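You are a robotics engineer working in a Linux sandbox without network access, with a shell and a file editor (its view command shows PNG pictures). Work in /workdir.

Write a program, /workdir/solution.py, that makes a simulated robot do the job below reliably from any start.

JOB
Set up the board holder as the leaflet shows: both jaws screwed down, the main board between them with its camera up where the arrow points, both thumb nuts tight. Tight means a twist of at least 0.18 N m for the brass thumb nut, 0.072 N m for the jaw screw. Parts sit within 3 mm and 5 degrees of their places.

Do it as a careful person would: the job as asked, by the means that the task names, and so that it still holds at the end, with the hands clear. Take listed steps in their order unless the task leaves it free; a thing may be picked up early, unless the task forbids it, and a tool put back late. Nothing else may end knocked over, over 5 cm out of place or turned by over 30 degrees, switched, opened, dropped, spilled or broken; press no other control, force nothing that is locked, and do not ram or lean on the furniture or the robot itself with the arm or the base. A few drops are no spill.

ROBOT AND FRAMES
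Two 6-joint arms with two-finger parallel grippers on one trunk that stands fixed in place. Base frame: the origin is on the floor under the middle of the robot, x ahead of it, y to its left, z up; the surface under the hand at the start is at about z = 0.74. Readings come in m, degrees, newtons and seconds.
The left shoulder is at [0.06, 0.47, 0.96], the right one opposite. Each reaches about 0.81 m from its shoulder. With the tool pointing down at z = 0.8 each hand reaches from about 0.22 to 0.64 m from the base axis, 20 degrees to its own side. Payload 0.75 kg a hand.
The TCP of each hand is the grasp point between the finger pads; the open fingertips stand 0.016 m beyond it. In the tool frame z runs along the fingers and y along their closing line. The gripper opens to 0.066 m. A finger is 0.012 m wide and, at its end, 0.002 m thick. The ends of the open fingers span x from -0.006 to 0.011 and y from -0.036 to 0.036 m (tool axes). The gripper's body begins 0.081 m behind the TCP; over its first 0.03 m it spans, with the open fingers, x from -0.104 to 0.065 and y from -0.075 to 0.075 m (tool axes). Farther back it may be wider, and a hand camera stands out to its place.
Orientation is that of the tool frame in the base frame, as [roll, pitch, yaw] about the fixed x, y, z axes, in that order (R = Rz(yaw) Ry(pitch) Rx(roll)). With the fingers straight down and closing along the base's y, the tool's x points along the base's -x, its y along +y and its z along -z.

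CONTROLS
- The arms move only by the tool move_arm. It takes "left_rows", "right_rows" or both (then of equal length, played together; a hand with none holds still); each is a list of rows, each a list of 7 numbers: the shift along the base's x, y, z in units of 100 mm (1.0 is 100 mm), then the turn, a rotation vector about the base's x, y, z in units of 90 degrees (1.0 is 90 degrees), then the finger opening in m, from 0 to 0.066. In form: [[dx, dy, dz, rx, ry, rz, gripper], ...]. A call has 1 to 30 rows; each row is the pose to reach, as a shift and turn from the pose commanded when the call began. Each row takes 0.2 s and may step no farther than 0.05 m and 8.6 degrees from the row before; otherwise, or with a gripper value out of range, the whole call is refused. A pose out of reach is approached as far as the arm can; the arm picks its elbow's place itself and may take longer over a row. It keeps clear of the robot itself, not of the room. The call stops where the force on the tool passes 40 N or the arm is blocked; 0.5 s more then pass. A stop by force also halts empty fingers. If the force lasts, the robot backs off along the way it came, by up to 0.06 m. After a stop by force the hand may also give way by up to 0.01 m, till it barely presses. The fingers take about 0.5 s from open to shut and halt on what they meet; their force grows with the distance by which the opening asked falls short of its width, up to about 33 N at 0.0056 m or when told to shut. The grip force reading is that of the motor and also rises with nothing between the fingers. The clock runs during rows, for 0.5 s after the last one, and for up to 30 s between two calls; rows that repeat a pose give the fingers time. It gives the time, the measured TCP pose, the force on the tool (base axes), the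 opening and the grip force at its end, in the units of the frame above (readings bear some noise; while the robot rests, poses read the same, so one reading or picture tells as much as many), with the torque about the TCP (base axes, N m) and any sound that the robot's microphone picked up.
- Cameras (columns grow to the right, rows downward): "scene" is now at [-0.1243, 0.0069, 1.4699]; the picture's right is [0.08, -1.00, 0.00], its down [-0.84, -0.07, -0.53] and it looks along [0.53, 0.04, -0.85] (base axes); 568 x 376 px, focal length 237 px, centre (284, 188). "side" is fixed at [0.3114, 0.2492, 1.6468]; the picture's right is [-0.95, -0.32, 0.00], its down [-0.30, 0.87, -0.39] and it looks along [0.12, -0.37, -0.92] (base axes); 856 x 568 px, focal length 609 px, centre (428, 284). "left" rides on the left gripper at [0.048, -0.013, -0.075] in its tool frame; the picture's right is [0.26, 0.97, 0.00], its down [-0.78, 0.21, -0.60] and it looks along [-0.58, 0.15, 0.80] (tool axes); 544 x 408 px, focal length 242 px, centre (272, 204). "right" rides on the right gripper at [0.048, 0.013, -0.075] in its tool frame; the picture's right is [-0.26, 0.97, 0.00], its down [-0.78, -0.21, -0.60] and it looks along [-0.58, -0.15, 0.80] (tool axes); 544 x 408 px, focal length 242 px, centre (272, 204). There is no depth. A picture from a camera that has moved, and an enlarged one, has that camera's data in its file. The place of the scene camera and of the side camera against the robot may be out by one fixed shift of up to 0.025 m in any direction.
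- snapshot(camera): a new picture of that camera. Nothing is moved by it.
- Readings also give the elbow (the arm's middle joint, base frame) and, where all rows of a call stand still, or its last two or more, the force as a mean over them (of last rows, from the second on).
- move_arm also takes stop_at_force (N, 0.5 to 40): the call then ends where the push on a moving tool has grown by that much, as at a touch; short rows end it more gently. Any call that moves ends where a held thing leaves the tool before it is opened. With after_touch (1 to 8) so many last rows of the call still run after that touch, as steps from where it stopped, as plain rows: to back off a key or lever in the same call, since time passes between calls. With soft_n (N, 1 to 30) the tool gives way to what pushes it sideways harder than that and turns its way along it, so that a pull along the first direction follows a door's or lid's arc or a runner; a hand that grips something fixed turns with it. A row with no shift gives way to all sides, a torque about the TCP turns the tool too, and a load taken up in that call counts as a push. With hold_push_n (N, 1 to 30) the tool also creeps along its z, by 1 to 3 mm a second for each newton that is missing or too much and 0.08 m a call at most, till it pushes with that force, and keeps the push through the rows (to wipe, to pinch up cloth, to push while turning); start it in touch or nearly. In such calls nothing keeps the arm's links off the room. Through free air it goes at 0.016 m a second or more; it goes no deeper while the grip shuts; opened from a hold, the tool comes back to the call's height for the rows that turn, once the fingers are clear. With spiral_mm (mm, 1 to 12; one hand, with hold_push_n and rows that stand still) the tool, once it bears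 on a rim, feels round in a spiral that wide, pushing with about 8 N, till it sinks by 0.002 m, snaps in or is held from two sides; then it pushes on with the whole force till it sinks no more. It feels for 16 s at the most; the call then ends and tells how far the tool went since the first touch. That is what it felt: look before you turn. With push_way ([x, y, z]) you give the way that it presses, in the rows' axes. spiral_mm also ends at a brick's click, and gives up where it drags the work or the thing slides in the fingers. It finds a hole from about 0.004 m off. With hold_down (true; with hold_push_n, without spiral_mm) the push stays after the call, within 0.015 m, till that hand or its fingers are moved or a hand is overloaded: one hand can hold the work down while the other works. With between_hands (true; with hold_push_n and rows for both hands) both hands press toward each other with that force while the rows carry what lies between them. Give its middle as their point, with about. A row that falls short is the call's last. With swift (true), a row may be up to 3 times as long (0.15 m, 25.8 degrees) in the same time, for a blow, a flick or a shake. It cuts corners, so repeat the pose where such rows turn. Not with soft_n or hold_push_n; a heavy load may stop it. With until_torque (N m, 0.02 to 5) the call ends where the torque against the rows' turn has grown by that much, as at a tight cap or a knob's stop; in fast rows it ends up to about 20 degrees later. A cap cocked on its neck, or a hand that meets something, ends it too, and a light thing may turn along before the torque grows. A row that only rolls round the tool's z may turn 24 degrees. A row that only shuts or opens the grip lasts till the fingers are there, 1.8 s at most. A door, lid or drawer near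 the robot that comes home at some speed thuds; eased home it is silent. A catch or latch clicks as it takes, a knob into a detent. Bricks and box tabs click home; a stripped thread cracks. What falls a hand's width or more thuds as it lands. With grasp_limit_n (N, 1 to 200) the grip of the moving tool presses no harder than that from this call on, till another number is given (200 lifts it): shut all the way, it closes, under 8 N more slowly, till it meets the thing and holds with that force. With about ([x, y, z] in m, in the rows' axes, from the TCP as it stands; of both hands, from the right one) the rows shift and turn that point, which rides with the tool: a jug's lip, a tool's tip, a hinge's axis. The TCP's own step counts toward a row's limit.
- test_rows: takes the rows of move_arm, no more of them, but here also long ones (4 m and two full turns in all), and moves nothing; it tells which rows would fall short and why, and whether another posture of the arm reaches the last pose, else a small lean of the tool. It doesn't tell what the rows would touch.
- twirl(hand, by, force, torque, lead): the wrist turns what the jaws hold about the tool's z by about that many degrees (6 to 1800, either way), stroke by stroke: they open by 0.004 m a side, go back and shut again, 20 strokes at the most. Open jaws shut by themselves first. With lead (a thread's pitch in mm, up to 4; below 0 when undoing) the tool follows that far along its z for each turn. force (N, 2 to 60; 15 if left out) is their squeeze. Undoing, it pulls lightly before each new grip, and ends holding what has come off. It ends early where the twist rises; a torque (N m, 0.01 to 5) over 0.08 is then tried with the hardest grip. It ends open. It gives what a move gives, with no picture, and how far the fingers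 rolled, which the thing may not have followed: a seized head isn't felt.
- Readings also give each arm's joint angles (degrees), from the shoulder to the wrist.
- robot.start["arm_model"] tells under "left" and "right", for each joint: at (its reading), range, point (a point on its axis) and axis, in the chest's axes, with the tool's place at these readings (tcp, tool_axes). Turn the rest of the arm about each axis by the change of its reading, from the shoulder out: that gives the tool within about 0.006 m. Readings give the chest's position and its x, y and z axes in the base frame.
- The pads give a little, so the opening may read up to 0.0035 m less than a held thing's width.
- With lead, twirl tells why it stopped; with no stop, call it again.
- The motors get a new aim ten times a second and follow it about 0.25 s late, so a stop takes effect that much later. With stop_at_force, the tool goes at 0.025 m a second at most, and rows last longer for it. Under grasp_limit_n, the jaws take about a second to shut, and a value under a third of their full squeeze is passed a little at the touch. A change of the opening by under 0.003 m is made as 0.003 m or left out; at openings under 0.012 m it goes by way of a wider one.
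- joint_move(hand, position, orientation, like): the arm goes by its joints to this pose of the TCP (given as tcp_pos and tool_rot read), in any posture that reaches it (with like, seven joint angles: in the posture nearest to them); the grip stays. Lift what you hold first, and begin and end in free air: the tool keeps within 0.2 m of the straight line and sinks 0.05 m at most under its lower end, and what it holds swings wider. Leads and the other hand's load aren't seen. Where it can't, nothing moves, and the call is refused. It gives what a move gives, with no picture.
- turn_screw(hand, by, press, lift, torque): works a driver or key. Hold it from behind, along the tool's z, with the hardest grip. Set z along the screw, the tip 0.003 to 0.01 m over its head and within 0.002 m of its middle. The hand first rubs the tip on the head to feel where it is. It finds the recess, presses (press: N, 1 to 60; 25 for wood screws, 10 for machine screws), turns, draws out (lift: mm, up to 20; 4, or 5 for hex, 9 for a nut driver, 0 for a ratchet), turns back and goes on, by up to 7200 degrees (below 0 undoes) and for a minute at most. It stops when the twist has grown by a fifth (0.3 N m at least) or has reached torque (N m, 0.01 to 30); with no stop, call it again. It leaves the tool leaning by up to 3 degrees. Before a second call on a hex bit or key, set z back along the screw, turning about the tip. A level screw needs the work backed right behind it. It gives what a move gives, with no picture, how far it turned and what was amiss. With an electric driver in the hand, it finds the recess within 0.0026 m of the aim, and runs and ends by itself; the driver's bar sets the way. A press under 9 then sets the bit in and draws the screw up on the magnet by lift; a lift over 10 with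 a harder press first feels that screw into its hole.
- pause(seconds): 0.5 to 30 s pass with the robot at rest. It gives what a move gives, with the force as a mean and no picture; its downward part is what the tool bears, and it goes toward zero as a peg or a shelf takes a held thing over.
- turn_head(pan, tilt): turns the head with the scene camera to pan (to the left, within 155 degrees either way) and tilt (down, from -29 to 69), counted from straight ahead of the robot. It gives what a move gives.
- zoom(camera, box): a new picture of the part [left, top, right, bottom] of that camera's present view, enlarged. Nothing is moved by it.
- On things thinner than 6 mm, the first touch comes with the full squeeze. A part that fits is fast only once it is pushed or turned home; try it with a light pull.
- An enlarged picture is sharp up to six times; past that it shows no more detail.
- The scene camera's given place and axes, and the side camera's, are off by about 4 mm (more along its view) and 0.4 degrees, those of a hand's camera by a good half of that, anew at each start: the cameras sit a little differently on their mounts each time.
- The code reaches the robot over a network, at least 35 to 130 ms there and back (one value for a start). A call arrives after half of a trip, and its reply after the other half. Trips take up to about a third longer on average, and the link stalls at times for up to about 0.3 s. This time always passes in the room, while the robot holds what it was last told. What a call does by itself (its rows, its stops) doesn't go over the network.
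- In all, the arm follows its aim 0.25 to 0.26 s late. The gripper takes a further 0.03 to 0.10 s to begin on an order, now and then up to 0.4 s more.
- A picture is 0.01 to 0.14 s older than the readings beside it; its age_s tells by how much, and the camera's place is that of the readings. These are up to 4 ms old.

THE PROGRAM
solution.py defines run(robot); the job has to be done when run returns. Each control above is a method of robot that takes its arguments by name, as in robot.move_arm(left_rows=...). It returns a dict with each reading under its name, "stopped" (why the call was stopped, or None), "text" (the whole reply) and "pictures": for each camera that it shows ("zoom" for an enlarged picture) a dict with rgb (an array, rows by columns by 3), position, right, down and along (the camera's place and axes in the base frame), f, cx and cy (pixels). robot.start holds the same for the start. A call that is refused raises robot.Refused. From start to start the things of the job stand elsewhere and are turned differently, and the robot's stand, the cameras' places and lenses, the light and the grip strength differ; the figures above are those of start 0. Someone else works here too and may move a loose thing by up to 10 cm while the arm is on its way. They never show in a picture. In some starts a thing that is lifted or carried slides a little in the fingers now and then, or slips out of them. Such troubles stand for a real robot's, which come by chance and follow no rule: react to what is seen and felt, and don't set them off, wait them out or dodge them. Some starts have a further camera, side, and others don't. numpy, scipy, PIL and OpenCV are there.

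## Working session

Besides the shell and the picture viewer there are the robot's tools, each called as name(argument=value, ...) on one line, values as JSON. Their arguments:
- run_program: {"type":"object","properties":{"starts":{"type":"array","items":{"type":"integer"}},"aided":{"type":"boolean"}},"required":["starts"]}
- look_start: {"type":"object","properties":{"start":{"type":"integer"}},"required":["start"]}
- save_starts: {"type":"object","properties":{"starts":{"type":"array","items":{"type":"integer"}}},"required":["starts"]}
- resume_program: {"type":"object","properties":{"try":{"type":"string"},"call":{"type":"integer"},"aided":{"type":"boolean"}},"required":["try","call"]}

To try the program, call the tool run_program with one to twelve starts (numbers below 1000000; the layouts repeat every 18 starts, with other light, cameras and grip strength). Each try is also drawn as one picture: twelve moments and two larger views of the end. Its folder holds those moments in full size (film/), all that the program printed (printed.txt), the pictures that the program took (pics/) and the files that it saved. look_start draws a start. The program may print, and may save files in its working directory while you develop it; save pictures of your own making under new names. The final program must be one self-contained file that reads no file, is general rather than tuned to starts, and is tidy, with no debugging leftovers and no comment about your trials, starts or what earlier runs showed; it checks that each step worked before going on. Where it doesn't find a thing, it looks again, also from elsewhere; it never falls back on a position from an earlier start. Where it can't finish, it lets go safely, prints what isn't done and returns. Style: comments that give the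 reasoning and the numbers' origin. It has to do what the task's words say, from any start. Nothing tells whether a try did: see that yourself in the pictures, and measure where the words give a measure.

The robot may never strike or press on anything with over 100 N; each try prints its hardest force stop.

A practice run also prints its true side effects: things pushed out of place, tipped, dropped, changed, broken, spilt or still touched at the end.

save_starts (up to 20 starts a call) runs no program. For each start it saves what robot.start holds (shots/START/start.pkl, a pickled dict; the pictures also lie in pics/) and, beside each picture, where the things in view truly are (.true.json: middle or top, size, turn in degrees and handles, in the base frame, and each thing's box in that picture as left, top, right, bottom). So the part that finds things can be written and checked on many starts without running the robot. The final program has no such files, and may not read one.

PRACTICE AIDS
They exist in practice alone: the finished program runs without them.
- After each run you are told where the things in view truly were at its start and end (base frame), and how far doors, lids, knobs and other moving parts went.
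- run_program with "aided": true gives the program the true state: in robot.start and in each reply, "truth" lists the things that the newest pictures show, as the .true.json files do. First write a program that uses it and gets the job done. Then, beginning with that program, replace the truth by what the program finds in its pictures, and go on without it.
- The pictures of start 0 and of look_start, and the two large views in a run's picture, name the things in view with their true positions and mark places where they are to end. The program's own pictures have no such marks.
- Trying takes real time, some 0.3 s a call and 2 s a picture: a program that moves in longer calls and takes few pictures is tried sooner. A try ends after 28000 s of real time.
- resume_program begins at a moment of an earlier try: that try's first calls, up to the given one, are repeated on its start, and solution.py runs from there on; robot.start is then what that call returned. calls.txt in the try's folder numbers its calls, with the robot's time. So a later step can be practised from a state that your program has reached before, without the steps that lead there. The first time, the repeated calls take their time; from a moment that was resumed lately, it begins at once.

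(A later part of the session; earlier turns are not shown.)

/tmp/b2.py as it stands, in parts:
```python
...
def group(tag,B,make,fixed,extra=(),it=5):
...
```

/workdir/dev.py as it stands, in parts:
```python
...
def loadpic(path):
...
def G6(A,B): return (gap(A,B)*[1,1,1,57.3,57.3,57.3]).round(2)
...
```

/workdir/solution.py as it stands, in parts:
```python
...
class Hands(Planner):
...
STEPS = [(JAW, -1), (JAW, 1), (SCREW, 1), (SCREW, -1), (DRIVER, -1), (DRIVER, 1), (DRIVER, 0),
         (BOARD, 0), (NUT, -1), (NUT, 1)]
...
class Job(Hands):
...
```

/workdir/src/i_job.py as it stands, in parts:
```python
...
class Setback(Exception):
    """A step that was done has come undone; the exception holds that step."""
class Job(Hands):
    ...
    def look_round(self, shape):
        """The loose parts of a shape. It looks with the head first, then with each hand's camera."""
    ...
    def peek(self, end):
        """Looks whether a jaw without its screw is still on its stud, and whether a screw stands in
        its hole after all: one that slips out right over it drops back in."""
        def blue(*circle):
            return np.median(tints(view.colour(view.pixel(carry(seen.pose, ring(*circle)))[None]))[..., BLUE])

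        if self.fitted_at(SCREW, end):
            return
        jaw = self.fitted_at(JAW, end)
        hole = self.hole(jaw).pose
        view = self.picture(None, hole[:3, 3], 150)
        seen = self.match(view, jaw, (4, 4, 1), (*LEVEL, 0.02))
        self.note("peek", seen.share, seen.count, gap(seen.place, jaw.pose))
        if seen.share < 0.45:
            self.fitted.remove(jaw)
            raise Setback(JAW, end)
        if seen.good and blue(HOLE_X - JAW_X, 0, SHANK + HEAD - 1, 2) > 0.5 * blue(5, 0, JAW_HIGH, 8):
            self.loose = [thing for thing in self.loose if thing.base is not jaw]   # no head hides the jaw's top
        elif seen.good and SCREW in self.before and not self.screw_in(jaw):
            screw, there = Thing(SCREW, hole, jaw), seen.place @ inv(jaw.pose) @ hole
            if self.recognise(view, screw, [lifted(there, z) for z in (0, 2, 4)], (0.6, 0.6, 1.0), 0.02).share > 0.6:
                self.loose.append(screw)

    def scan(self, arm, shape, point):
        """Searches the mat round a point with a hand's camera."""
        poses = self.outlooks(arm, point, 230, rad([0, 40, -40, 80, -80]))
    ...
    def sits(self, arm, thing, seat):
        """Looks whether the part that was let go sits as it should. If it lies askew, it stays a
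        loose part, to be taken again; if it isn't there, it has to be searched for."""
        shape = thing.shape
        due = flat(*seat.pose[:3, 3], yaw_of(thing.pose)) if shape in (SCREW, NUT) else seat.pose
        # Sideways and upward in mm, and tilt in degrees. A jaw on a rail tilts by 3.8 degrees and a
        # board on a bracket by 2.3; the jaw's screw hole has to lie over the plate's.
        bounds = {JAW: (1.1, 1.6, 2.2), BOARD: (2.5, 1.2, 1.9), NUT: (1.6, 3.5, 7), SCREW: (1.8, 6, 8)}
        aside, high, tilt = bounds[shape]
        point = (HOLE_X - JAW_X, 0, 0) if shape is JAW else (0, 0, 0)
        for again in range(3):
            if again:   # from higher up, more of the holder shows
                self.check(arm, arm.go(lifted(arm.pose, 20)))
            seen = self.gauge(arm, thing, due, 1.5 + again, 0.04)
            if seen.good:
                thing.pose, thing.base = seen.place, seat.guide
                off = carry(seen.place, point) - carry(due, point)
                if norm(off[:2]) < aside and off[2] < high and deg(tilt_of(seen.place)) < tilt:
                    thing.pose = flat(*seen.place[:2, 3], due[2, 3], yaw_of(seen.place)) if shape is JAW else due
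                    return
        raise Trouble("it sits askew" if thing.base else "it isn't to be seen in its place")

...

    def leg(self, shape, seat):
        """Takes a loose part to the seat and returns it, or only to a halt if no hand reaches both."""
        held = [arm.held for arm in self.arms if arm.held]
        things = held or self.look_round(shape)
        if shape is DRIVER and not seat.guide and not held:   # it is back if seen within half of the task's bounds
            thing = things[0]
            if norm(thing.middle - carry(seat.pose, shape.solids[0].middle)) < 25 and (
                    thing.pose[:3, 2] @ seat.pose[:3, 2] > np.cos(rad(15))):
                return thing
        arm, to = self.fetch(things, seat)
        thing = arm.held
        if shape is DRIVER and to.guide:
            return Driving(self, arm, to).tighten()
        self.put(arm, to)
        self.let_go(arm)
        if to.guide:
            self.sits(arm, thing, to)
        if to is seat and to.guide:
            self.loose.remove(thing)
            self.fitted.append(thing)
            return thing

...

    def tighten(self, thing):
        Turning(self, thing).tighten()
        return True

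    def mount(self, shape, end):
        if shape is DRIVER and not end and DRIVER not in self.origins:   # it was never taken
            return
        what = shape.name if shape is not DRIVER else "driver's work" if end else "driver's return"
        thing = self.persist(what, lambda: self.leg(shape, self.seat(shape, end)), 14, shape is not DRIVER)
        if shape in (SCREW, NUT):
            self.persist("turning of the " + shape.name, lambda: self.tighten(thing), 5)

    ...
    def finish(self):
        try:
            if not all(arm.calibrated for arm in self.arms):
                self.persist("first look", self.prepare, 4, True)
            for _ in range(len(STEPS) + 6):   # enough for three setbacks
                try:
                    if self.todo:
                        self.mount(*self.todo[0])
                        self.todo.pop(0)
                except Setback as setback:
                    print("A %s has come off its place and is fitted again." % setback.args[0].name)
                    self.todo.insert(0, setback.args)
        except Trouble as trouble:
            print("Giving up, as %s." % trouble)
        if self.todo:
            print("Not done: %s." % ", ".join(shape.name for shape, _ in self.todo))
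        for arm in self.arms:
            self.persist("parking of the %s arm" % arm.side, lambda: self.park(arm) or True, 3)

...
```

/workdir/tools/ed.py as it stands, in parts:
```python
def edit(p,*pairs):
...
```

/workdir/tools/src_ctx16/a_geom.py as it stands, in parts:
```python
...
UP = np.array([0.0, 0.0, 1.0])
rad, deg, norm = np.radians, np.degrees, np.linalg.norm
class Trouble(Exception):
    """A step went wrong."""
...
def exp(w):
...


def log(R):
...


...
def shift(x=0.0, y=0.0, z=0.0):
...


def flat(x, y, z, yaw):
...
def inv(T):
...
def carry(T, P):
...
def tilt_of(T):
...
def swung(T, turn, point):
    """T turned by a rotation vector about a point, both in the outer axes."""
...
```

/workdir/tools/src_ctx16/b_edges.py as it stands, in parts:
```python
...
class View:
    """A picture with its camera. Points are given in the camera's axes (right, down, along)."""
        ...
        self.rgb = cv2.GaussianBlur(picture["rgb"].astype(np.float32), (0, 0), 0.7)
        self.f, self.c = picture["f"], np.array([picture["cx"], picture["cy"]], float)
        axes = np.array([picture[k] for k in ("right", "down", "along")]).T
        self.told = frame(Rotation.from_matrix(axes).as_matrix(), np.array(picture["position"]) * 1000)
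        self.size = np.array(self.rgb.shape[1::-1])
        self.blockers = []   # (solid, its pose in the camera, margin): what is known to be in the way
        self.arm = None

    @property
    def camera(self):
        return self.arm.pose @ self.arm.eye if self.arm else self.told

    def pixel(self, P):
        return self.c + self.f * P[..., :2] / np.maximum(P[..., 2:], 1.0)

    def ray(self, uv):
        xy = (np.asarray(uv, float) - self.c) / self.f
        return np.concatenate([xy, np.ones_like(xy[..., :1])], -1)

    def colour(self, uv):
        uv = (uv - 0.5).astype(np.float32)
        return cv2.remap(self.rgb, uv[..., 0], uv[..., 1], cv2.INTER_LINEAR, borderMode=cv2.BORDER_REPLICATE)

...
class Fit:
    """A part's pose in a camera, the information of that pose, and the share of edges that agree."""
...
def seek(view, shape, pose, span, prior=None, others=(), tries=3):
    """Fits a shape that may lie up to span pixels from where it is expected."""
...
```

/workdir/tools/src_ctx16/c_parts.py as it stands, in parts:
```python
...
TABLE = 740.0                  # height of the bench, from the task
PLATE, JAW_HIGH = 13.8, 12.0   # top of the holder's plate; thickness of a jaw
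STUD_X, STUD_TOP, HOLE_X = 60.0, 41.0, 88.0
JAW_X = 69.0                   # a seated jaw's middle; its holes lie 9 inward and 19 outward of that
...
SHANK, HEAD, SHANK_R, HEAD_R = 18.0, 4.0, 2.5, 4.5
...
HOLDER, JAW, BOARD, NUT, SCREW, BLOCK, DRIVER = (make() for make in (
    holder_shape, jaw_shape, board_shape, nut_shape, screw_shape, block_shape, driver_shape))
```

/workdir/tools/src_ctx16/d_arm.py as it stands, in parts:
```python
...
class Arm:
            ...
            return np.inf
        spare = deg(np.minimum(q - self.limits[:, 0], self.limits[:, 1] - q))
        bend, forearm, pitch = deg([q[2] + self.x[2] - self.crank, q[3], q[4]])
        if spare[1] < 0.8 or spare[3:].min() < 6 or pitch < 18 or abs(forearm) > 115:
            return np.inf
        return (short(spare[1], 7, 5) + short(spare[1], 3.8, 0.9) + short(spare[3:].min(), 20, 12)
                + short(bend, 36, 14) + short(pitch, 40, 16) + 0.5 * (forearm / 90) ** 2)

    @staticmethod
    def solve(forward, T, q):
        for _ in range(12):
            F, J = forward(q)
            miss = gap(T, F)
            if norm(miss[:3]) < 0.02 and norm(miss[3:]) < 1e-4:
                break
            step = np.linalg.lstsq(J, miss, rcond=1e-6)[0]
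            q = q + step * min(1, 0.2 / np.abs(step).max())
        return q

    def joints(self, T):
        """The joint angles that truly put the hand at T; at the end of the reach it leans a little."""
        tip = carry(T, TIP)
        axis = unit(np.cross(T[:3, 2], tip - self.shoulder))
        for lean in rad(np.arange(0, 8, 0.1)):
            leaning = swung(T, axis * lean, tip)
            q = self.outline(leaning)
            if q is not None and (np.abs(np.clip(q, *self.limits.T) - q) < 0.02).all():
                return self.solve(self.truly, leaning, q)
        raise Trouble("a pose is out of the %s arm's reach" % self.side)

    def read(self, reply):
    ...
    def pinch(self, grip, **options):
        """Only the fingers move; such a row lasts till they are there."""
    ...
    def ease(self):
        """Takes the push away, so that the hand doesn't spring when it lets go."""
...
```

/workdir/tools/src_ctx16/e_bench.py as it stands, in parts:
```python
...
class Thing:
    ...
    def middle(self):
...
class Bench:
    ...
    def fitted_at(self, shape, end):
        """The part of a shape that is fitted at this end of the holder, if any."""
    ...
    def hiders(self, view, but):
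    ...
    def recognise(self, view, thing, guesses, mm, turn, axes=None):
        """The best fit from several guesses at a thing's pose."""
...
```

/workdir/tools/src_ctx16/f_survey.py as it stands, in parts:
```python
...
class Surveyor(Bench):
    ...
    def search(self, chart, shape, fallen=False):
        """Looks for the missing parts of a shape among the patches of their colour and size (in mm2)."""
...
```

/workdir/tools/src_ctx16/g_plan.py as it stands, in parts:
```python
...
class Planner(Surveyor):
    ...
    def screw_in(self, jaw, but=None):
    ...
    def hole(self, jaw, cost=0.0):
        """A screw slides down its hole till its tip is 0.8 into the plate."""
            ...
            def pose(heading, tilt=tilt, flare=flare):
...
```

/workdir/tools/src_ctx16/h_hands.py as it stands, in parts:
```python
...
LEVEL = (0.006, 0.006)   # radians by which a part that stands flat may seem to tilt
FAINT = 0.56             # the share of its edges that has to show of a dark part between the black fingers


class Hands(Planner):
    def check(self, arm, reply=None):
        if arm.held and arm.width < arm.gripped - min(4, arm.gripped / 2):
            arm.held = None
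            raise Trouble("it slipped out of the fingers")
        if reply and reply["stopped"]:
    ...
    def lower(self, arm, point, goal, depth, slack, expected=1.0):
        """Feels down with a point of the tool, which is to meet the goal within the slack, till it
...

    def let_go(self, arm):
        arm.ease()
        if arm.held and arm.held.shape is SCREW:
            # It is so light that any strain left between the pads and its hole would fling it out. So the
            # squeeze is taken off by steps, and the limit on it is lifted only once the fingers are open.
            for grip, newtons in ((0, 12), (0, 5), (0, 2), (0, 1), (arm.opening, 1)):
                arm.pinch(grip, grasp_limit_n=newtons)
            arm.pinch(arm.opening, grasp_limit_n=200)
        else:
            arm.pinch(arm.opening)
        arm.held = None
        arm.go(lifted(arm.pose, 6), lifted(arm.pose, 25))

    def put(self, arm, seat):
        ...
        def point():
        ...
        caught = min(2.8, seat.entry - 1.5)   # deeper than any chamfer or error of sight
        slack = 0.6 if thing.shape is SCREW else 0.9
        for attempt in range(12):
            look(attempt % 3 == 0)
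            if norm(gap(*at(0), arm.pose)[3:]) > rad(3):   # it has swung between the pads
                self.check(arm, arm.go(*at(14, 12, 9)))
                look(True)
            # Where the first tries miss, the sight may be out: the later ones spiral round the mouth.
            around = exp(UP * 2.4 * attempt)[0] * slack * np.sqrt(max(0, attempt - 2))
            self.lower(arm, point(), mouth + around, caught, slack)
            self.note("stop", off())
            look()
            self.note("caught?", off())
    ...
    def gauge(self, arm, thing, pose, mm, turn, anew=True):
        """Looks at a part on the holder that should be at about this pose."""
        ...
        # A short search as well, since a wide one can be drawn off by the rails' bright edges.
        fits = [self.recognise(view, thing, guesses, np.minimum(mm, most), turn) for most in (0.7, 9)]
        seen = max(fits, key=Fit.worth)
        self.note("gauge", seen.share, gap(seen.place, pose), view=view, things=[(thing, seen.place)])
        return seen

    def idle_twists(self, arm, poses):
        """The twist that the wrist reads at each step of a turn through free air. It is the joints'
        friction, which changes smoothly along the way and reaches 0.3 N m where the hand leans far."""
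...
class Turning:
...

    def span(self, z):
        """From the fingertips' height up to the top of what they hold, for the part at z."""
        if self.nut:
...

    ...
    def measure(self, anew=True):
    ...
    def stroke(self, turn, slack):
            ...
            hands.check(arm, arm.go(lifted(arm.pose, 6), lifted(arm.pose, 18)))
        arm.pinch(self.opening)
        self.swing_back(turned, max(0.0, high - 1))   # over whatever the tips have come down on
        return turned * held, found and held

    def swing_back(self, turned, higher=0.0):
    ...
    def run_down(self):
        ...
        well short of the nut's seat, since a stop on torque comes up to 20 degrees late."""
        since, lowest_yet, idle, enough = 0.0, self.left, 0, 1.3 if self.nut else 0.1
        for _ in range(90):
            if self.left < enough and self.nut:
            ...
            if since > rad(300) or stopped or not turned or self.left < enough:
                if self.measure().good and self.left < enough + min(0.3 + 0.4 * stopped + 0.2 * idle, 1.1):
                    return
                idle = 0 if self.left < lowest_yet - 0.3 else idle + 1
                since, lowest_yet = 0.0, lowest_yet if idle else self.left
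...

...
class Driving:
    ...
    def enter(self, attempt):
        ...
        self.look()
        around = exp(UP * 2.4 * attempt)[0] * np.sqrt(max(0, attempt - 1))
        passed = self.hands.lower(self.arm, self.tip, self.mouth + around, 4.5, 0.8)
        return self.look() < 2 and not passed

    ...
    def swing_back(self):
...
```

```bash
cd /workdir && cat > /tmp/e1.py <<'EOF'
exec(open('tools/ed.py').read())
edit('h_hands.py',
('''    def let_go(self, arm):
        arm.ease()
        if arm.held and arm.held.shape is SCREW:
            # It is so light that any strain left between the pads and its hole would fling it out. So the
            # squeeze is taken off by steps, and the limit on it is lifted only once the fingers are open.
            for grip, newtons in ((0, 12), (0, 5), (0, 2), (0, 1), (arm.opening, 1)):
                arm.pinch(grip, grasp_limit_n=newtons)
            arm.pinch(arm.opening, grasp_limit_n=200)
        else:
            arm.pinch(arm.opening)
        arm.held = None
''','''    @staticmethod
    def release(arm, gently):
        """A loose screw is so light that any strain left between the pads and its hole would fling it out.
        So for that the squeeze is taken off by steps, and its limit is lifted only once the fingers are open."""
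        if gently:
            for grip, newtons in ((0, 12), (0, 5), (0, 2), (0, 1), (arm.opening, 1), (arm.opening, 200)):
                arm.pinch(grip, grasp_limit_n=newtons)
        else:
            arm.pinch(arm.opening)

    def let_go(self, arm):
        arm.ease()
        self.release(arm, arm.held and arm.held.shape is SCREW)
        arm.held = None
'''),
('''        fits = [self.recognise(view, thing, guesses, np.minimum(mm, most), turn) for most in (0.7, 9)]
        seen = max(fits, key=Fit.worth)
''','''        fits = [self.recognise(view, thing, guesses, np.minimum(mm, most), turn) for most in (0.7, 9)]
        if thing.shape is SCREW and not max(fits, key=Fit.worth).good:
            # Till its thread has caught, it may lean any way about the middle of the jaw's wider hole.
            guesses = [swung(pose, spiral(k) * rad(WOBBLE) / 8, carry(pose, UP * JAW_HIGH / 2)) for k in range(64)]
            fits.append(self.recognise(view, thing, guesses, 0.7, 0.04))
        seen = max(fits, key=Fit.worth)
'''),
('''FAINT = 0.56             # the share of its edges that has to show of a dark part between the black fingers
''','''FAINT = 0.56             # the share of its edges that has to show of a dark part between the black fingers
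WOBBLE = 11.0            # degrees by which a loose screw can lean in a jaw's hole


def spiral(count):
    """Level steps that fill a disc evenly, each the golden angle on from the last and a little longer."""
    return exp(UP * 2.4 * count)[0] * np.sqrt(max(0, count))
'''),
('''            around = exp(UP * 2.4 * attempt)[0] * slack * np.sqrt(max(0, attempt - 2))
''','''            around = spiral(attempt - 2) * slack
'''),
('''        around = exp(UP * 2.4 * attempt)[0] * np.sqrt(max(0, attempt - 1))
        passed = self.hands.lower(self.arm, self.tip, self.mouth + around, 4.5, 0.8)
''','''        passed = self.hands.lower(self.arm, self.tip, self.mouth + spiral(attempt - 1), 4.5, 0.8)
'''),
('''    def span(self, z):
''','''    @property
    def loose(self):
        """Whether it is a screw with less than a turn in its thread."""
        return not self.nut and self.left > SHANK - JAW_HIGH - 2 * self.pitch

    def span(self, z):
'''),
('''        arm.pinch(self.opening)
        self.swing_back(turned''','''        hands.release(arm, self.loose and held)
        self.swing_back(turned'''),
('''        since, lowest_yet, idle, enough = 0.0, self.left, 0, 1.3 if self.nut else 0.1
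''','''        since, lowest_yet, idle, missed, enough = 0.0, self.left, 0, 0, 1.3 if self.nut else 0.1
'''),
('''                if self.measure().good and self.left < enough + min(0.3 + 0.4 * stopped + 0.2 * idle, 1.1):
                    return
''','''                seen = self.measure().good
                if seen and self.left < enough + min(0.3 + 0.4 * stopped + 0.2 * idle, 1.1):
                    return
                missed = 0 if seen or turned else missed + 1
                if missed > 2 and self.loose:
                    self.hands.fitted.remove(self.thing)
                    raise Trouble("it is neither to be seen nor to be felt")
'''),
)
edit('i_job.py',
('''        """Looks whether a jaw without its screw is still on its stud, and whether a screw stands in
        its hole after all: one that slips out right over it drops back in."""
''','''        """Looks whether a jaw without its screw is still on its stud, and tells whether a screw stands
        in its hole after all: one that slips out right over it drops back in."""
'''),
('''        if self.fitted_at(SCREW, end):
            return
        jaw''','''        if self.fitted_at(SCREW, end):
            return True
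        jaw'''),
('''        if seen.good and blue(HOLE_X - JAW_X, 0, SHANK + HEAD - 1, 2) > 0.5 * blue(5, 0, JAW_HIGH, 8):
            self.loose = [thing for thing in self.loose if thing.base is not jaw]   # no head hides the jaw's top
        elif seen.good and SCREW in self.before and not self.screw_in(jaw):
''','''        if seen.good and blue(HOLE_X - JAW_X, 0, SHANK + HEAD - 1, 2) > 0.5 * blue(5, 0, JAW_HIGH, 8):
            self.loose = [thing for thing in self.loose if thing.base is not jaw]   # no head hides the jaw's top
            return False
        if seen.good and SCREW in self.before and not self.screw_in(jaw):
'''),
('''                self.loose.append(screw)

''','''                self.loose.append(screw)
        return seen.good

'''),
('SCREW: (1.8, 6, 8)}','SCREW: (1.8, 6, WOBBLE)}'),
('''    def leg(self, shape, seat):
        """Takes a loose part to the seat and returns it, or only to a halt if no hand reaches both."""
        held = [arm.held for arm in self.arms if arm.held]
        things = held or self.look_round(shape)
''','''    def leg(self, shape, end):
        """Takes a loose part to its seat and returns it, or only to a halt if no hand reaches both."""
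        seat, held = self.seat(shape, end), [arm.held for arm in self.arms if arm.held]
        things = held or self.look_round(shape)
        if shape is SCREW and any(norm(point[:2] - seat.pose[:2, 3]) < 8 for point in self.doubts) and self.peek(end):
            # The head sees one in the hole where the hand's camera made out none; turning it will tell.
            self.loose = [thing for thing in self.loose if norm(thing.middle[:2] - seat.pose[:2, 3]) > 8]
            self.fitted.append(Thing(SCREW, seat.pose, seat.guide))
            return self.fitted[-1]
'''),
('''    def tighten(self, thing):
        Turning''','''    def tighten(self, thing, end):
        if thing not in self.fitted:
            raise Setback(thing.shape, end)
        Turning'''),
('lambda: self.leg(shape, self.seat(shape, end)), 14','lambda: self.leg(shape, end), 14'),
('lambda: self.tighten(thing), 5','lambda: self.tighten(thing, end), 5'),
('''                    self.todo.insert(0, setback.args)
''','''                    self.todo = [setback.args] + [step for step in self.todo if step != setback.args]
'''),
)
EOF
python /tmp/e1.py && grep -n "arm.opening" src/*.py | head -30; grep -n "def worth" -A6 src/b_edges.py; grep -n "def screw_shape" -A16 src/c_parts.py
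```

```text
src/g_plan.py:177:        cost, k = self.cheapest(arm, Grasp(inv(arm.hold), arm.width, arm.opening), thing, tilted, extras)
src/h_hands.py:217:        arm.held, arm.gripped, arm.opening, thing.base = thing, arm.width, grasp.opening, None
src/h_hands.py:231:            for grip, newtons in ((0, 12), (0, 5), (0, 2), (0, 1), (arm.opening, 1), (arm.opening, 200)):
src/h_hands.py:234:            arm.pinch(arm.opening)
src/h_hands.py:489:        self.arm.opening = self.opening
192:    def worth(self):
193-        return self.share * self.count
194-
195-
196-def fit(view, shape, pose, reaches=(10, 5, 3, 2), prior=None, others=()):
197-    """Pulls the shape onto the picture's edges. The prior is a pose and its information."""
198-    mean, firm = prior or (pose, spread(30, 0.5))
75:def screw_shape():
76-    """A screw, standing on its tip. Bright steel mirrors its surroundings, so any edge counts."""
77-    s = Shape("screw", rough=0.15)
78-    s.post(0, 0, SHANK_R, 0.5, SHANK, ANY, 16)
79-    s.post(0, 0, HEAD_R, SHANK, SHANK + HEAD - 1, ANY, 3)
80-    s.rim(SHANK, HEAD_R, -1, ANY, None, 20)
81-    s.circle(0, 0, SHANK + HEAD - 1, HEAD_R, ANY, 20)   # the foot of the chamfer
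82-    s.circle(0, 0, SHANK + HEAD, 3.65, ANY, 20)         # the flat top, round the recess
83-    s.circle(0, 0, SHANK + HEAD, 2.87, ANY, 20)
84-    s.rim(0.3, SHANK_R - 0.2, -1, ANY, None, 12)
85-    return s
86-
87-
88-def block_shape():
89-    s = Shape("block", 1.5)
90-    s.box((-35, 35), (-14, 14), (0, BLOCK_HIGH), LIGHT, foot=False)
91-    return s
```

```bash
cd /workdir && sed -i 's/def loose(self):/def wobbly(self):/; s/self\.loose and held/self.wobbly and held/; s/missed > 2 and self\.loose:/missed > 2 and self.wobbly:/' src/h_hands.py && grep -n "wobbly" src/h_hands.py && cat > /tmp/f161c.py <<'EOF'
exec(open('/workdir/dev.py').read())
P='/workdir/runs/143_start161/pics/'
H=flat(535,23,TABLE,-np.pi/2)
class B(Hands):
    def __init__(s): s.holder=None;s.fitted=[];s.loose=[];s.clutter=[];s.doubts=[]
    def picture(s,*a): return s.v
b=B();b.holder=Thing(HOLDER,H);b.fitted=[Thing(JAW,H@flat(e*JAW_X,0,PLATE,np.pi*(e<0))) for e in (1,-1)]
for a,z in (('280_left','281_zoom'),('283_left','284_zoom'),('307_right','308_zoom'),('324_right','325_zoom')):
    v=View(loadpic(P+a+'.png'));w=View(loadpic(P+z+'.png'))
    best=max((seek(v,HOLDER,inv(v.told)@shift(dx,0,dz)@H,60,None,b.hiders(v,b.holder)) for dx in (-10,0,10) for dz in (-10,0,10)),key=lambda s:s.count)
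    w.told=H@inv(best.pose);b.v=w
    for x in (88,):
        due=H@shift(x,0,PLATE-.8);t=Thing(SCREW,due);t0=time.time()
        s=b.gauge(None,t,due,1.5,.04,False)
        print(a,x,s.good,round(s.share,2),s.count,G6(s.place,due),deg(tilt_of(s.place)).round(1),round(time.time()-t0,1))
EOF
python /tmp/f161c.py
```

```text
366:    def wobbly(self):
432:        hands.release(arm, self.wobbly and held)
460:                if missed > 2 and self.wobbly:
280_left 88 True 0.96 71 [ 0.23 -1.16  0.07 -6.29 -7.47 -0.14] 9.8 1.7
283_left 88 False 0.66 48 [  1.19  -0.52   0.14  -4.37 -10.62  -0.08] 11.5 1.6
307_right 88 True 0.91 68 [ 0.02 -1.45  0.67 -7.6  -6.39 -0.08] 9.9 1.5
324_right 88 True 0.87 65 [-0.08 -1.34  0.58 -7.32 -6.39 -0.07] 9.7 1.7
```

```bash
cd /workdir && cat > steps.py <<'EOF'
STEPS[:]=STEPS[:4]
_st=int(os.getcwd().split('start')[-1])
if _st==167:
    _g=Hands.gauge
    def gauge(self,arm,thing,*a,**k):
        s=_g(self,arm,thing,*a,**k)
        if thing.shape is SCREW and thing not in self.fitted and not self.fitted_at(SCREW,-1) and not getattr(self,'_done',0): s.good=False;s.share=.3
        if thing.shape is SCREW and thing in self.fitted: self._done=1
        return s
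    Hands.gauge=gauge
if _st==179:
    _l=Job.leg
    def leg(self,shape,end):
        if shape is SCREW and not getattr(self,'_done',0):
            self._done=1;seat=self.seat(shape,end);self.look_round(SCREW)
            self.fitted.append(Thing(SCREW,seat.pose,seat.guide));return self.fitted[-1]
        return _l(self,shape,end)
    Job.leg=leg
EOF
cp solution.py /tmp/solution_143.py; echo "exec(open('/workdir/hook.py').read())" > solution.py
```

```text
(no output)
```

run_program(starts=[161,167,179,183])

```text
start 161: the program ran to its end; ended at 1222 s after 923 calls; force stops 0; side effects: none; picture: runs/144_start161/film.png
truly, at the start (base frame, m): blue holder jaw middle [0.615, 0.273, 0.748], turned -152.0 degrees; blue holder jaw middle [0.521, -0.182, 0.748], turned -7.0 degrees; green main board middle [0.343, 0.013, 0.748], turned -101.0 degrees; jaw screw middle [0.47, 0.255, 0.755], turned -90.0 degrees; jaw screw middle [0.47, 0.219, 0.755], turned -90.0 degrees; brass thumb nut middle [0.397, -0.116, 0.746], turned -72.0 degrees; brass thumb nut middle [0.433, -0.221, 0.746], turned -104.0 degrees; stubby screwdriver middle [0.342, 0.172, 0.756], turned -72.0 degrees
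truly, at the end (base frame, m): blue holder jaw middle [0.535, 0.091, 0.762], turned 90.0 degrees; blue holder jaw middle [0.535, -0.046, 0.762], turned -90.0 degrees; green main board middle [0.343, 0.013, 0.748], turned -101.0 degrees; jaw screw middle [0.535, 0.11, 0.759], turned -163.0 degrees; jaw screw middle [0.535, -0.065, 0.759], turned 176.0 degrees; brass thumb nut middle [0.397, -0.116, 0.746], turned -72.0 degrees; brass thumb nut middle [0.433, -0.221, 0.746], turned -104.0 degrees; stubby screwdriver middle [0.342, 0.172, 0.756], turned -72.0 degrees; yellow screwdriver middle [0.418, -0.685, 0.81], turned 137.0 degrees
The jaw: it isn't where it was.
The screw: it doesn't sit in the fingers as it should.
The screw: it isn't where it was.

start 167: the program ran to its end; ended at 1176 s after 912 calls; force stops 0; side effects: none; picture: runs/144_start167/film.png
truly, at the start (base frame, m): blue holder jaw middle [0.542, 0.242, 0.748], turned -167.0 degrees; blue holder jaw middle [0.634, -0.196, 0.748], turned -24.0 degrees; green main board middle [0.445, -0.117, 0.742], turned -64.0 degrees; jaw screw middle [0.47, 0.255, 0.755], turned -90.0 degrees; jaw screw middle [0.47, 0.219, 0.755], turned -90.0 degrees; brass thumb nut middle [0.56, -0.134, 0.746], turned -90.0 degrees; brass thumb nut middle [0.531, -0.243, 0.746], turned -114.0 degrees; stubby screwdriver middle [0.368, 0.276, 0.756], turned -113.0 degrees
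truly, at the end (base frame, m): blue holder jaw middle [0.535, 0.091, 0.762], turned 90.0 degrees; blue holder jaw middle [0.535, -0.046, 0.762], turned -90.0 degrees; green main board middle [0.445, -0.117, 0.742], turned -64.0 degrees; jaw screw middle [0.535, -0.066, 0.759], turned 85.0 degrees; jaw screw middle [0.535, 0.11, 0.759], turned -170.0 degrees; brass thumb nut middle [0.56, -0.134, 0.746], turned -90.0 degrees; brass thumb nut middle [0.531, -0.243, 0.746], turned -114.0 degrees; stubby screwdriver middle [0.368, 0.276, 0.756], turned -113.0 degrees; yellow screwdriver middle [0.417, -0.685, 0.81], turned 137.0 degrees
The screw: it isn't to be seen in its place.
The screw: it isn't where it was.

start 179: the program ran to its end; ended at 1244 s after 937 calls; force stops 0; side effects: none; picture: runs/144_start179/film.png
truly, at the start (base frame, m): blue holder jaw middle [0.615, 0.273, 0.748], turned -152.0 degrees; blue holder jaw middle [0.521, -0.182, 0.748], turned -7.0 degrees; green main board middle [0.343, 0.013, 0.748], turned -101.0 degrees; brass thumb nut middle [0.397, -0.116, 0.746], turned -72.0 degrees; brass thumb nut middle [0.433, -0.221, 0.746], turned -104.0 degrees; stubby screwdriver middle [0.342, 0.172, 0.756], turned -72.0 degrees
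truly, at the end (base frame, m): blue holder jaw middle [0.535, 0.091, 0.762], turned 90.0 degrees; blue holder jaw middle [0.535, -0.046, 0.762], turned -90.0 degrees; green main board middle [0.343, 0.013, 0.748], turned -101.0 degrees; jaw screw middle [0.535, 0.11, 0.759], turned -74.0 degrees; brass thumb nut middle [0.397, -0.116, 0.746], turned -72.0 degrees; brass thumb nut middle [0.433, -0.221, 0.746], turned -104.0 degrees; stubby screwdriver middle [0.342, 0.172, 0.756], turned -72.0 degrees; yellow screwdriver middle [0.418, -0.685, 0.81], turned 137.0 degrees
The turning of the screw: it is neither to be seen nor to be felt.
A screw has come off its place and is fitted again.

start 183: the program ran to its end; ended at 1133 s after 947 calls; force stops 1, the hardest at 40 N; side effects: none; picture: runs/144_start183/film.png
truly, at the start (base frame, m): blue holder jaw middle [0.68, 0.22, 0.748], turned -173.0 degrees; blue holder jaw middle [0.567, -0.173, 0.748], turned 8.0 degrees; green main board middle [0.34, 0.035, 0.742], turned -87.0 degrees; jaw screw middle [0.47, 0.255, 0.755], turned -90.0 degrees; jaw screw middle [0.47, 0.219, 0.755], turned -90.0 degrees; brass thumb nut middle [0.384, -0.058, 0.746], turned 87.0 degrees; brass thumb nut middle [0.331, -0.143, 0.746], turned -77.0 degrees; stubby screwdriver middle [0.359, 0.159, 0.756], turned -71.0 degrees
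truly, at the end (base frame, m): blue holder jaw middle [0.535, 0.092, 0.762], turned 90.0 degrees; blue holder jaw middle [0.535, -0.046, 0.762], turned -90.0 degrees; green main board middle [0.34, 0.035, 0.742], turned -87.0 degrees; jaw screw middle [0.535, -0.065, 0.759], turned 148.0 degrees; jaw screw middle [0.535, 0.11, 0.759], turned -79.0 degrees; brass thumb nut middle [0.384, -0.058, 0.746], turned 87.0 degrees; brass thumb nut middle [0.331, -0.143, 0.746], turned -77.0 degrees; stubby screwdriver middle [0.359, 0.159, 0.756], turned -71.0 degrees; yellow screwdriver middle [0.418, -0.685, 0.81], turned 137.0 degrees
```

```bash
cd /workdir; grep -E "^c[0-9]+ (==|!!|gauge|plan|peek)" runs/144_start179/log.txt | cut -c1-130 | sed -n 14,80p; tail -2 runs/144_start179/log.txt; echo; grep -E "^c[0-9]+ (==|!!|plan|peek|STOP)" runs/144_start161/log.txt | cut -c1-130 | sed -n 12,60p;  grep -B6 -A3 STOP runs/144_start183/log.txt | cut -c1-150
```

```text
c183 gauge 0.99 [-0.29 -0.39 -0.31 -0.56 -0.08 0.12] #16
c183 == mount screw 1 t=198/215
c189 peek 1.00 143 [-0.16 0.20 -0.17 0.22 0.04 0.24]
c190 peek 0.98 142 [-0.11 0.02 -0.20 -0.08 -0.13 0.34]
c195 == tighten screw 1 t=206/228
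c199 gauge 0.10 [0.6 0.5 0.2 10.8 -6.0 0.1] #17
c203 gauge 0.20 [-0.0 -0.1 4.5 0.3 0.0 -0.0] #18
c216 gauge 0.18 [-0.1 0.1 8.5 -0.4 -0.7 0.0] #19
c235 gauge 0.22 [0.1 0.1 2.5 -0.1 -0.0 -0.0] #20
c251 gauge 0.22 [0.2 -0.1 3.4 0.2 0.2 -0.0] #21
c251 !! tighten it is neither to be seen nor to be felt
c253 == tighten screw 1 t=277/292
c253 == mount screw 1 t=277/292
c259 peek 1.00 143 [-0.18 0.20 -0.14 0.20 0.04 0.24]
c260 peek 0.98 142 [-0.15 0.04 -0.16 -0.06 -0.16 0.40]
c265 plan 4.64 left 9.00 True
c268 == pick left screw (h29 l-41) t=295/313
c287 == put left [523.1 -63.1 753.0] t=312/328
c328 == sits left screw [523.1 -63.1 753.0] t=356/374
c330 gauge 0.96 [-0.14 0.09 -0.36 0.55 0.48 -0.00] #28
c330 == tighten screw 1 t=356/376
c337 gauge 0.88 [-0.15 -0.07 -0.49 0.03 0.08 0.00] #29
c341 gauge 0.91 [-0.04 -0.13 0.03 0.13 0.00 -0.00] #30
c374 gauge 0.83 [-0.15 -0.00 0.05 -0.03 -0.12 0.00] #31
c411 gauge 0.88 [-0.07 -0.13 0.05 0.14 -0.26 -0.00] #32
c452 gauge 0.86 [-0.12 -0.05 -0.00 -0.07 -0.05 0.00] #33
c500 gauge 0.92 [-0.10 -0.14 0.14 0.27 -0.32 -0.00] #34
c556 gauge 0.88 [-0.04 -0.01 -0.19 -0.12 -0.19 0.00] #35
c605 gauge 0.94 [-0.11 0.01 -0.02 0.13 -0.16 0.00] #36
c665 gauge 0.94 [-0.14 0.01 -0.30 -0.18 -0.13 -0.00] #37
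c665 == mount screw -1 t=821/884
c671 peek 1.00 143 [-0.17 0.19 -0.16 0.24 0.04 0.25]
c676 plan 0.12 left 9.00 True
c680 == pick left screw (h179 l9) t=842/904
c693 == put left [522.6 112.9 753.0] t=854/914
c743 == sits left screw [522.6 112.9 753.0] t=900/964
c745 gauge 0.83 [-0.0 -0.1 -1.0 -0.7 -0.1 0.0] #46
c745 == tighten screw -1 t=900/966
c749 gauge 0.96 [-0.09 0.31 -0.72 -0.30 -0.18 0.00] #47
c754 gauge 0.88 [-0.21 0.16 0.50 -0.48 -0.18 -0.00] #48
c780 gauge 0.84 [-0.10 -0.16 0.58 -0.17 0.04 -0.00] #49
c803 gauge 0.89 [0.04 -0.10 -0.15 0.09 -0.02 0.00] #50
c816 gauge 0.88 [-0.07 -0.13 0.28 -0.07 -0.02 -0.00] #51
c829 gauge 0.88 [0.02 -0.03 -0.34 -0.14 -0.04 -0.00] #52
c851 gauge 0.87 [-0.01 -0.12 0.01 -0.05 -0.12 -0.00] #53
c876 gauge 0.85 [-0.04 0.02 -0.14 -0.02 0.13 -0.00] #54
c898 gauge 0.92 [0.02 0.04 0.09 -0.10 0.06 -0.00] #55
c936 gauge 0.85 [0.05 0.13 -0.36 -0.10 0.04 -0.00] #56
c936 gauge 0.85 [0.05 0.13 -0.36 -0.10 0.04 -0.00] #56
end t=1243/1378

c146 == put right [529.0 -56.9 753.8] t=168/185
c169 == sits right jaw [529.0 -56.9 753.8] t=191/210
c171 == mount screw 1 t=191/211
c177 peek 0.99 142 [-0.17 0.17 -0.36 0.03 -0.00 0.27]
c178 peek 0.97 139 [0.30 0.09 -0.21 -0.13 -0.07 0.01]
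c183 plan 4.29 left 9.00 True
c186 == pick left screw (h30 l-41) t=210/234
c230 == put left [435.5 -19.5 742.5] t=251/275
c254 peek 0.99 142 [-0.18 0.17 -0.36 0.04 0.00 0.26]
c255 peek 0.98 141 [0.29 0.10 -0.21 -0.12 -0.08 0.03]
c262 plan 4.30 left 9.00 True
c265 == pick left screw (h29 l-41) t=292/321
c267 !! pick it isn't where it was
c274 peek 0.99 142 [-0.16 0.17 -0.37 0.03 0.00 0.26]
c275 peek 0.97 139 [0.30 0.09 -0.21 -0.14 -0.07 -0.00]
c282 plan 4.32 left 9.00 True
c285 == pick left screw (h-105 l-41) t=312/344
c303 == put left [528.9 -75.9 753.0] t=328/360
c348 == sits left screw [528.9 -75.9 753.0] t=372/413
c350 == tighten screw 1 t=372/418
c624 == mount screw -1 t=775/864
c630 peek 0.99 142 [-0.18 0.17 -0.36 0.05 0.01 0.27]
c637 plan 9.09 right 5.00 False
c640 == pick right screw (h0 l15) t=796/889
c657 == put right [349.5 -145.5 742.5] t=812/904
c681 peek 0.99 142 [-0.17 0.17 -0.36 0.03 0.00 0.27]
c688 plan 2.77 left 9.00 True
c691 == pick left screw (h-30 l34) t=855/943
c714 == put left [530.0 100.1 753.0] t=876/960
c776 == sits left screw [530.0 100.1 753.0] t=934/1034
c778 == tighten screw -1 t=934/1036
c352 stroke False 99.95 [-0.67 -0.36 0.55] 7.90 0.04 False
c357 stroke False 99.78 [-1.8 0.9 0.8] 7.90 0.04 False
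c361   step True [0.2 -2.2] 1.05
c362   step True [0.9 -2.1] 1.06
c363   step True [1.4 0.2] 1.01
c365 stroke False 99.92 [0.7 -1.7 0.8] 7.90 0.04 False
c370 STOP stopped in row 7 (right hand): the force on the tool passed its limit at 40 N (the readings are from after the stop); the commanded pose is 
c370 stroke False 24.18 [-2.3 0.4 0.9] 7.90 -0.03 False
c374 reg r True [-0.13 0.05 0.21 -0.01 -0.04 -0.00] (h90 l19)
c375 gauge 0.89 [-0.11 -0.15 0.18 0.11 -0.36 0.00] #26
--
c898   step True [-1.8 1.2] 0.80
c899   step False [0.3 0.9] 0.90
c900   step True [0.7 0.9] 0.80
c901   step True [1.5 1.1] 0.74
c902   step True [1.5 1.2] 0.66
c903   step True [1.5 1.2] 0.68
c905 STOP stopped in row 13 (left hand): the held thing left the tool; the commanded pose is now the measured one
c905 stroke False 76.25 [2.0 0.5 0.4] 0.00 0.01 False
c910   step True [-3.9 3.9] 9.54
c911   step False [-2.1 2.1] 9.25
```

View /workdir/runs/144_start179/film.png

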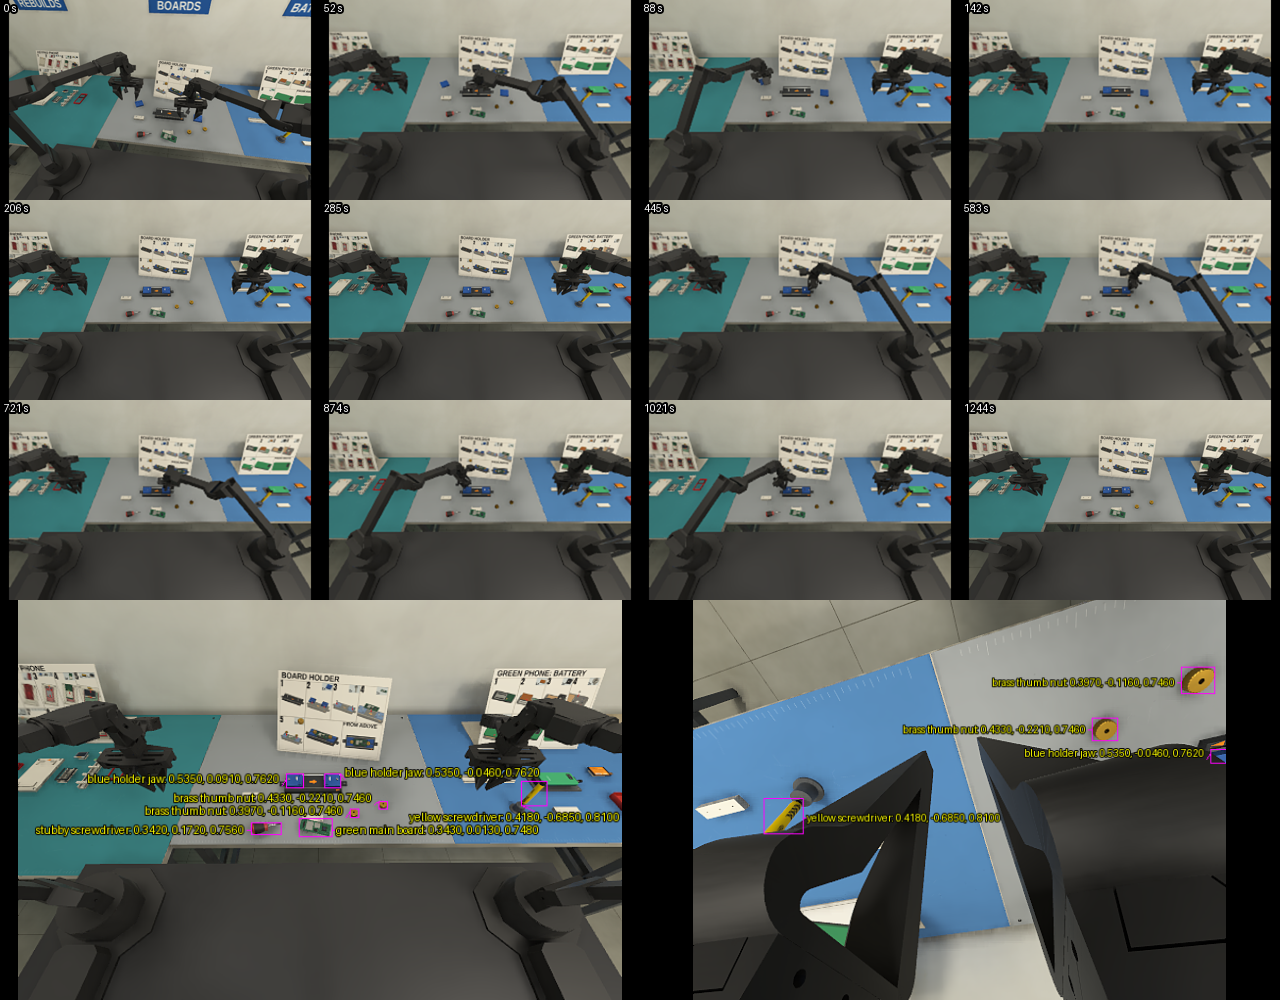

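```bash
cd /workdir && awk '/^c183 plan/,/^c303 /' runs/144_start161/log.txt | grep -v "  step" | cut -c1-140 | head -50; awk '/^c183 plan/,/^c230 /' runs/144_start161/log.txt | grep  "  step" | cut -c1-60 | tr '\n' ';' | cut -c1-1500
```

```text
c183 plan 4.29 left 9.00 True
c186 spot 0.86 [0.54 0.29 -0.57 -0.14 -0.03 0.08] #16
c186 == pick left screw (h30 l-41) t=210/234
c188 spot 0.88 [-0.26 0.25 0.04 0.21 -0.16 -0.08] #17
c225 grip [-3.0 3.1 1.1 4.9 7.6 -3.9] 8.10 23.40
c227 held 0.45 33 [-8.1 -4.2 2.4 -13.9 26.9 2.4] #18
c229 held 0.48 29 [-8.4 -4.2 -2.3 -13.5 25.2 2.2] #19
c230 == put left [435.5 -19.5 742.5] t=251/275
c254 peek 0.99 142 [-0.18 0.17 -0.36 0.04 0.00 0.26]
c255 peek 0.98 141 [0.29 0.10 -0.21 -0.12 -0.08 0.03]
c262 survey nut(391,-126,747) nut(426,-231,747) ard(337,4,747) ock(465,227,748) rew(464,209,754) rew(438,-24,744)
c262 plan 4.30 left 9.00 True
c265 spot 1.00 [0.54 -0.00 -0.01 -0.00 0.00 -0.02] #20
c265 == pick left screw (h29 l-41) t=292/321
c267 spot 1.00 [0.38 0.48 -0.21 -0.00 0.00 -0.00] #21
c267 !! pick it isn't where it was
c274 peek 0.99 142 [-0.16 0.17 -0.37 0.03 0.00 0.26]
c275 peek 0.97 139 [0.30 0.09 -0.21 -0.14 -0.07 -0.00]
c282 survey nut(426,-231,747) nut(391,-126,747) ard(337,4,747) ock(465,227,748) rew(465,209,754) rew(439,-24,744)
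c282 plan 4.32 left 9.00 True
c285 spot 0.99 [0.8 1.7 -1.8 0.1 -0.1 -0.1] #22
c285 == pick left screw (h-105 l-41) t=312/344
c287 spot 1.00 [0.31 -0.32 -0.73 -0.03 -0.12 0.09] #23
c301 grip [-1.7 -0.8 3.1 0.7 -0.9 -0.7] 7.90 23.00
c303 held 0.74 52 [-0.4 -0.7 1.6 -2.5 1.1 -0.1] #24
c190   step True [-4.5 0.8] 4.06;c191   step True [-3.4 1.1] 2.17;c192   step True [-3.3 0.3] 2.04;c193   step True [-2.9 0.1] 1.97;c194   step False [-3.0 0.1] 1.97;c195   step True [-2.8 0.0] 1.84;c196   step True [-2.8 -0.0] 1.84;c197   step True [-2.6 -0.2] 1.95;c198   step True [-1.7 -1.6] 1.70;c199   step False [-1.4 -1.7] 1.67;c200   step True [-1.2 -2.0] 1.53;c201   step True [-1.0 -2.1] 1.31;c202   step True [-0.9 -2.0] 1.28;c203   step True [-1.1 -1.9] 1.28;c204   step False [-0.7 -2.2] 1.21;c205   step True [-0.7 -2.2] 1.18;c206   step True [-0.7 -2.2] 1.15;c207   step True [-0.6 -2.4] 1.34;c208   step True [-0.5 -2.4] 1.28;c209   step False [-0.5 -2.3] 1.24;c210   step True [-0.4 -2.3] 1.24;c211   step True [-0.2 -2.4] 1.09;c212   step True [-0.2 -2.3] 1.09;c213   step True [-0.2 -2.1] 1.08;c214   step False [-0.3 -2.0] 1.08;c215   step True [-0.2 -1.9] 1.02;c216   step True [-0.2 -1.9] 1.02;c217   step True [-0.2 -1.7] 0.97;c218   step True [-0.2 -1.8] 0.98;c219   step False [-0.0 -1.8] 0.96;c220   step True [-0.1 -1.5] 0.94;c221   step True [-0.1 -1.5] 0.94;c222   step True [-0.1 -1.5] 0.92;c223   step True [-0.1 -1.5] 0.89;c224   step False [-0.2 -1.4] 0.98;
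```

```bash
cd /workdir && sed -n 228,250p src/d_arm.py; cat > /tmp/grips.py <<'EOF'
import glob,re,numpy as np
rows=[]
for f in sorted(glob.glob('/workdir/runs/1[2-4]?_*/log.txt')):
    n=0;what=None
    for l in open(f):
        w=l.split()
        if len(w)<2: continue
        if '== pick' in l: n=0;what=' '.join(w[3:-1]);steps=[]
        elif w[1]=='step' and what: n+=1
        elif w[1]=='grip' and what:
            v=np.array(re.search(r'\[(.*?)\]',l).group(1).split(),float)
            rows.append((f.split('/')[-2],w[0],what,n,v));what=None
print(len(rows))
for r in rows:
    if r[3]>17 or np.linalg.norm(r[4][3:])>4.5: print(*r)
EOF
python /tmp/grips.py
```

```text
        return self.follow(poses[1:], grip, pressing, **options)

    def levers(self, point):
        """How each joint moves a point of the tool, with the last one undoing the forearm's roll; and
        how far the point goes aside with each mm that the shoulder alone lifts it."""
        T, J = self.truly(self.q)
        J = (about(T[:3, 3], carry(T, point)) @ J)[:3]
        J[:, 3] -= J[:, 5] * np.cos(self.q[4])
        return J, J[:2, 1] / J[2, 1]

    def lead(self, q, point, force):
        """How far the aims must lie beyond these angles for a point of the tool to press with this force."""
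        T, J = self.truly(q)
        return force @ (about(T[:3, 3], carry(T, point)) @ J)[:3] / 1000 / STIFFNESS

    def step(self, point, up, aside=(0, 0)):
        """Shifts the aim of a point of the tool, whether or not it has followed so far: up by the
        shoulder alone, aside by the wrist alone. In a straight step the wrist would swing out
        wherever the shoulder sticks or something is in the way."""
        J, slant = self.levers(point)
        W = J[:2, 3:5] - np.outer(slant, J[2, 3:5])
        wrist = np.linalg.solve(W.T @ W + 900 * np.eye(2), W.T @ aside)
        return self.drive([self.goal + np.r_[0, up / J[2, 1], 0, wrist, -wrist[0] * np.cos(self.q[4])]], pressing=True)
314
125_start137 c1242 left driver (h112 l-43) 19 [-0.5  0.   0.6 -0.5 -2.1  4.8]
126_start139 c987 left driver (h110 l-43) 19 [-0.74  0.35 -0.18  0.59 -0.41  0.58]
141_start151 c245 right screw (h-105 l-45) 18 [-1.  -0.6  0.4 -0.1 -1.  -0.3]
142_start153 c1133 right board (h90 l0) 18 [ 0.9  0.6  1.3 -0.5 -0.6  0.8]
142_start154 c867 left driver (h88 l-43) 20 [-0.6  0.6  0.3 -0.  -1.4  1.1]
142_start154 c1111 right board (h166 l10) 19 [ 0.   -0.01  0.11  0.44 -0.81  0.49]
142_start155 c327 right screw (h-164 l-42) 18 [-1.4 -0.6  0.4 -0.5  0.9  0.1]
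144_start161 c225 left screw (h30 l-41) 35 [-3.   3.1  1.1  4.9  7.6 -3.9]
```

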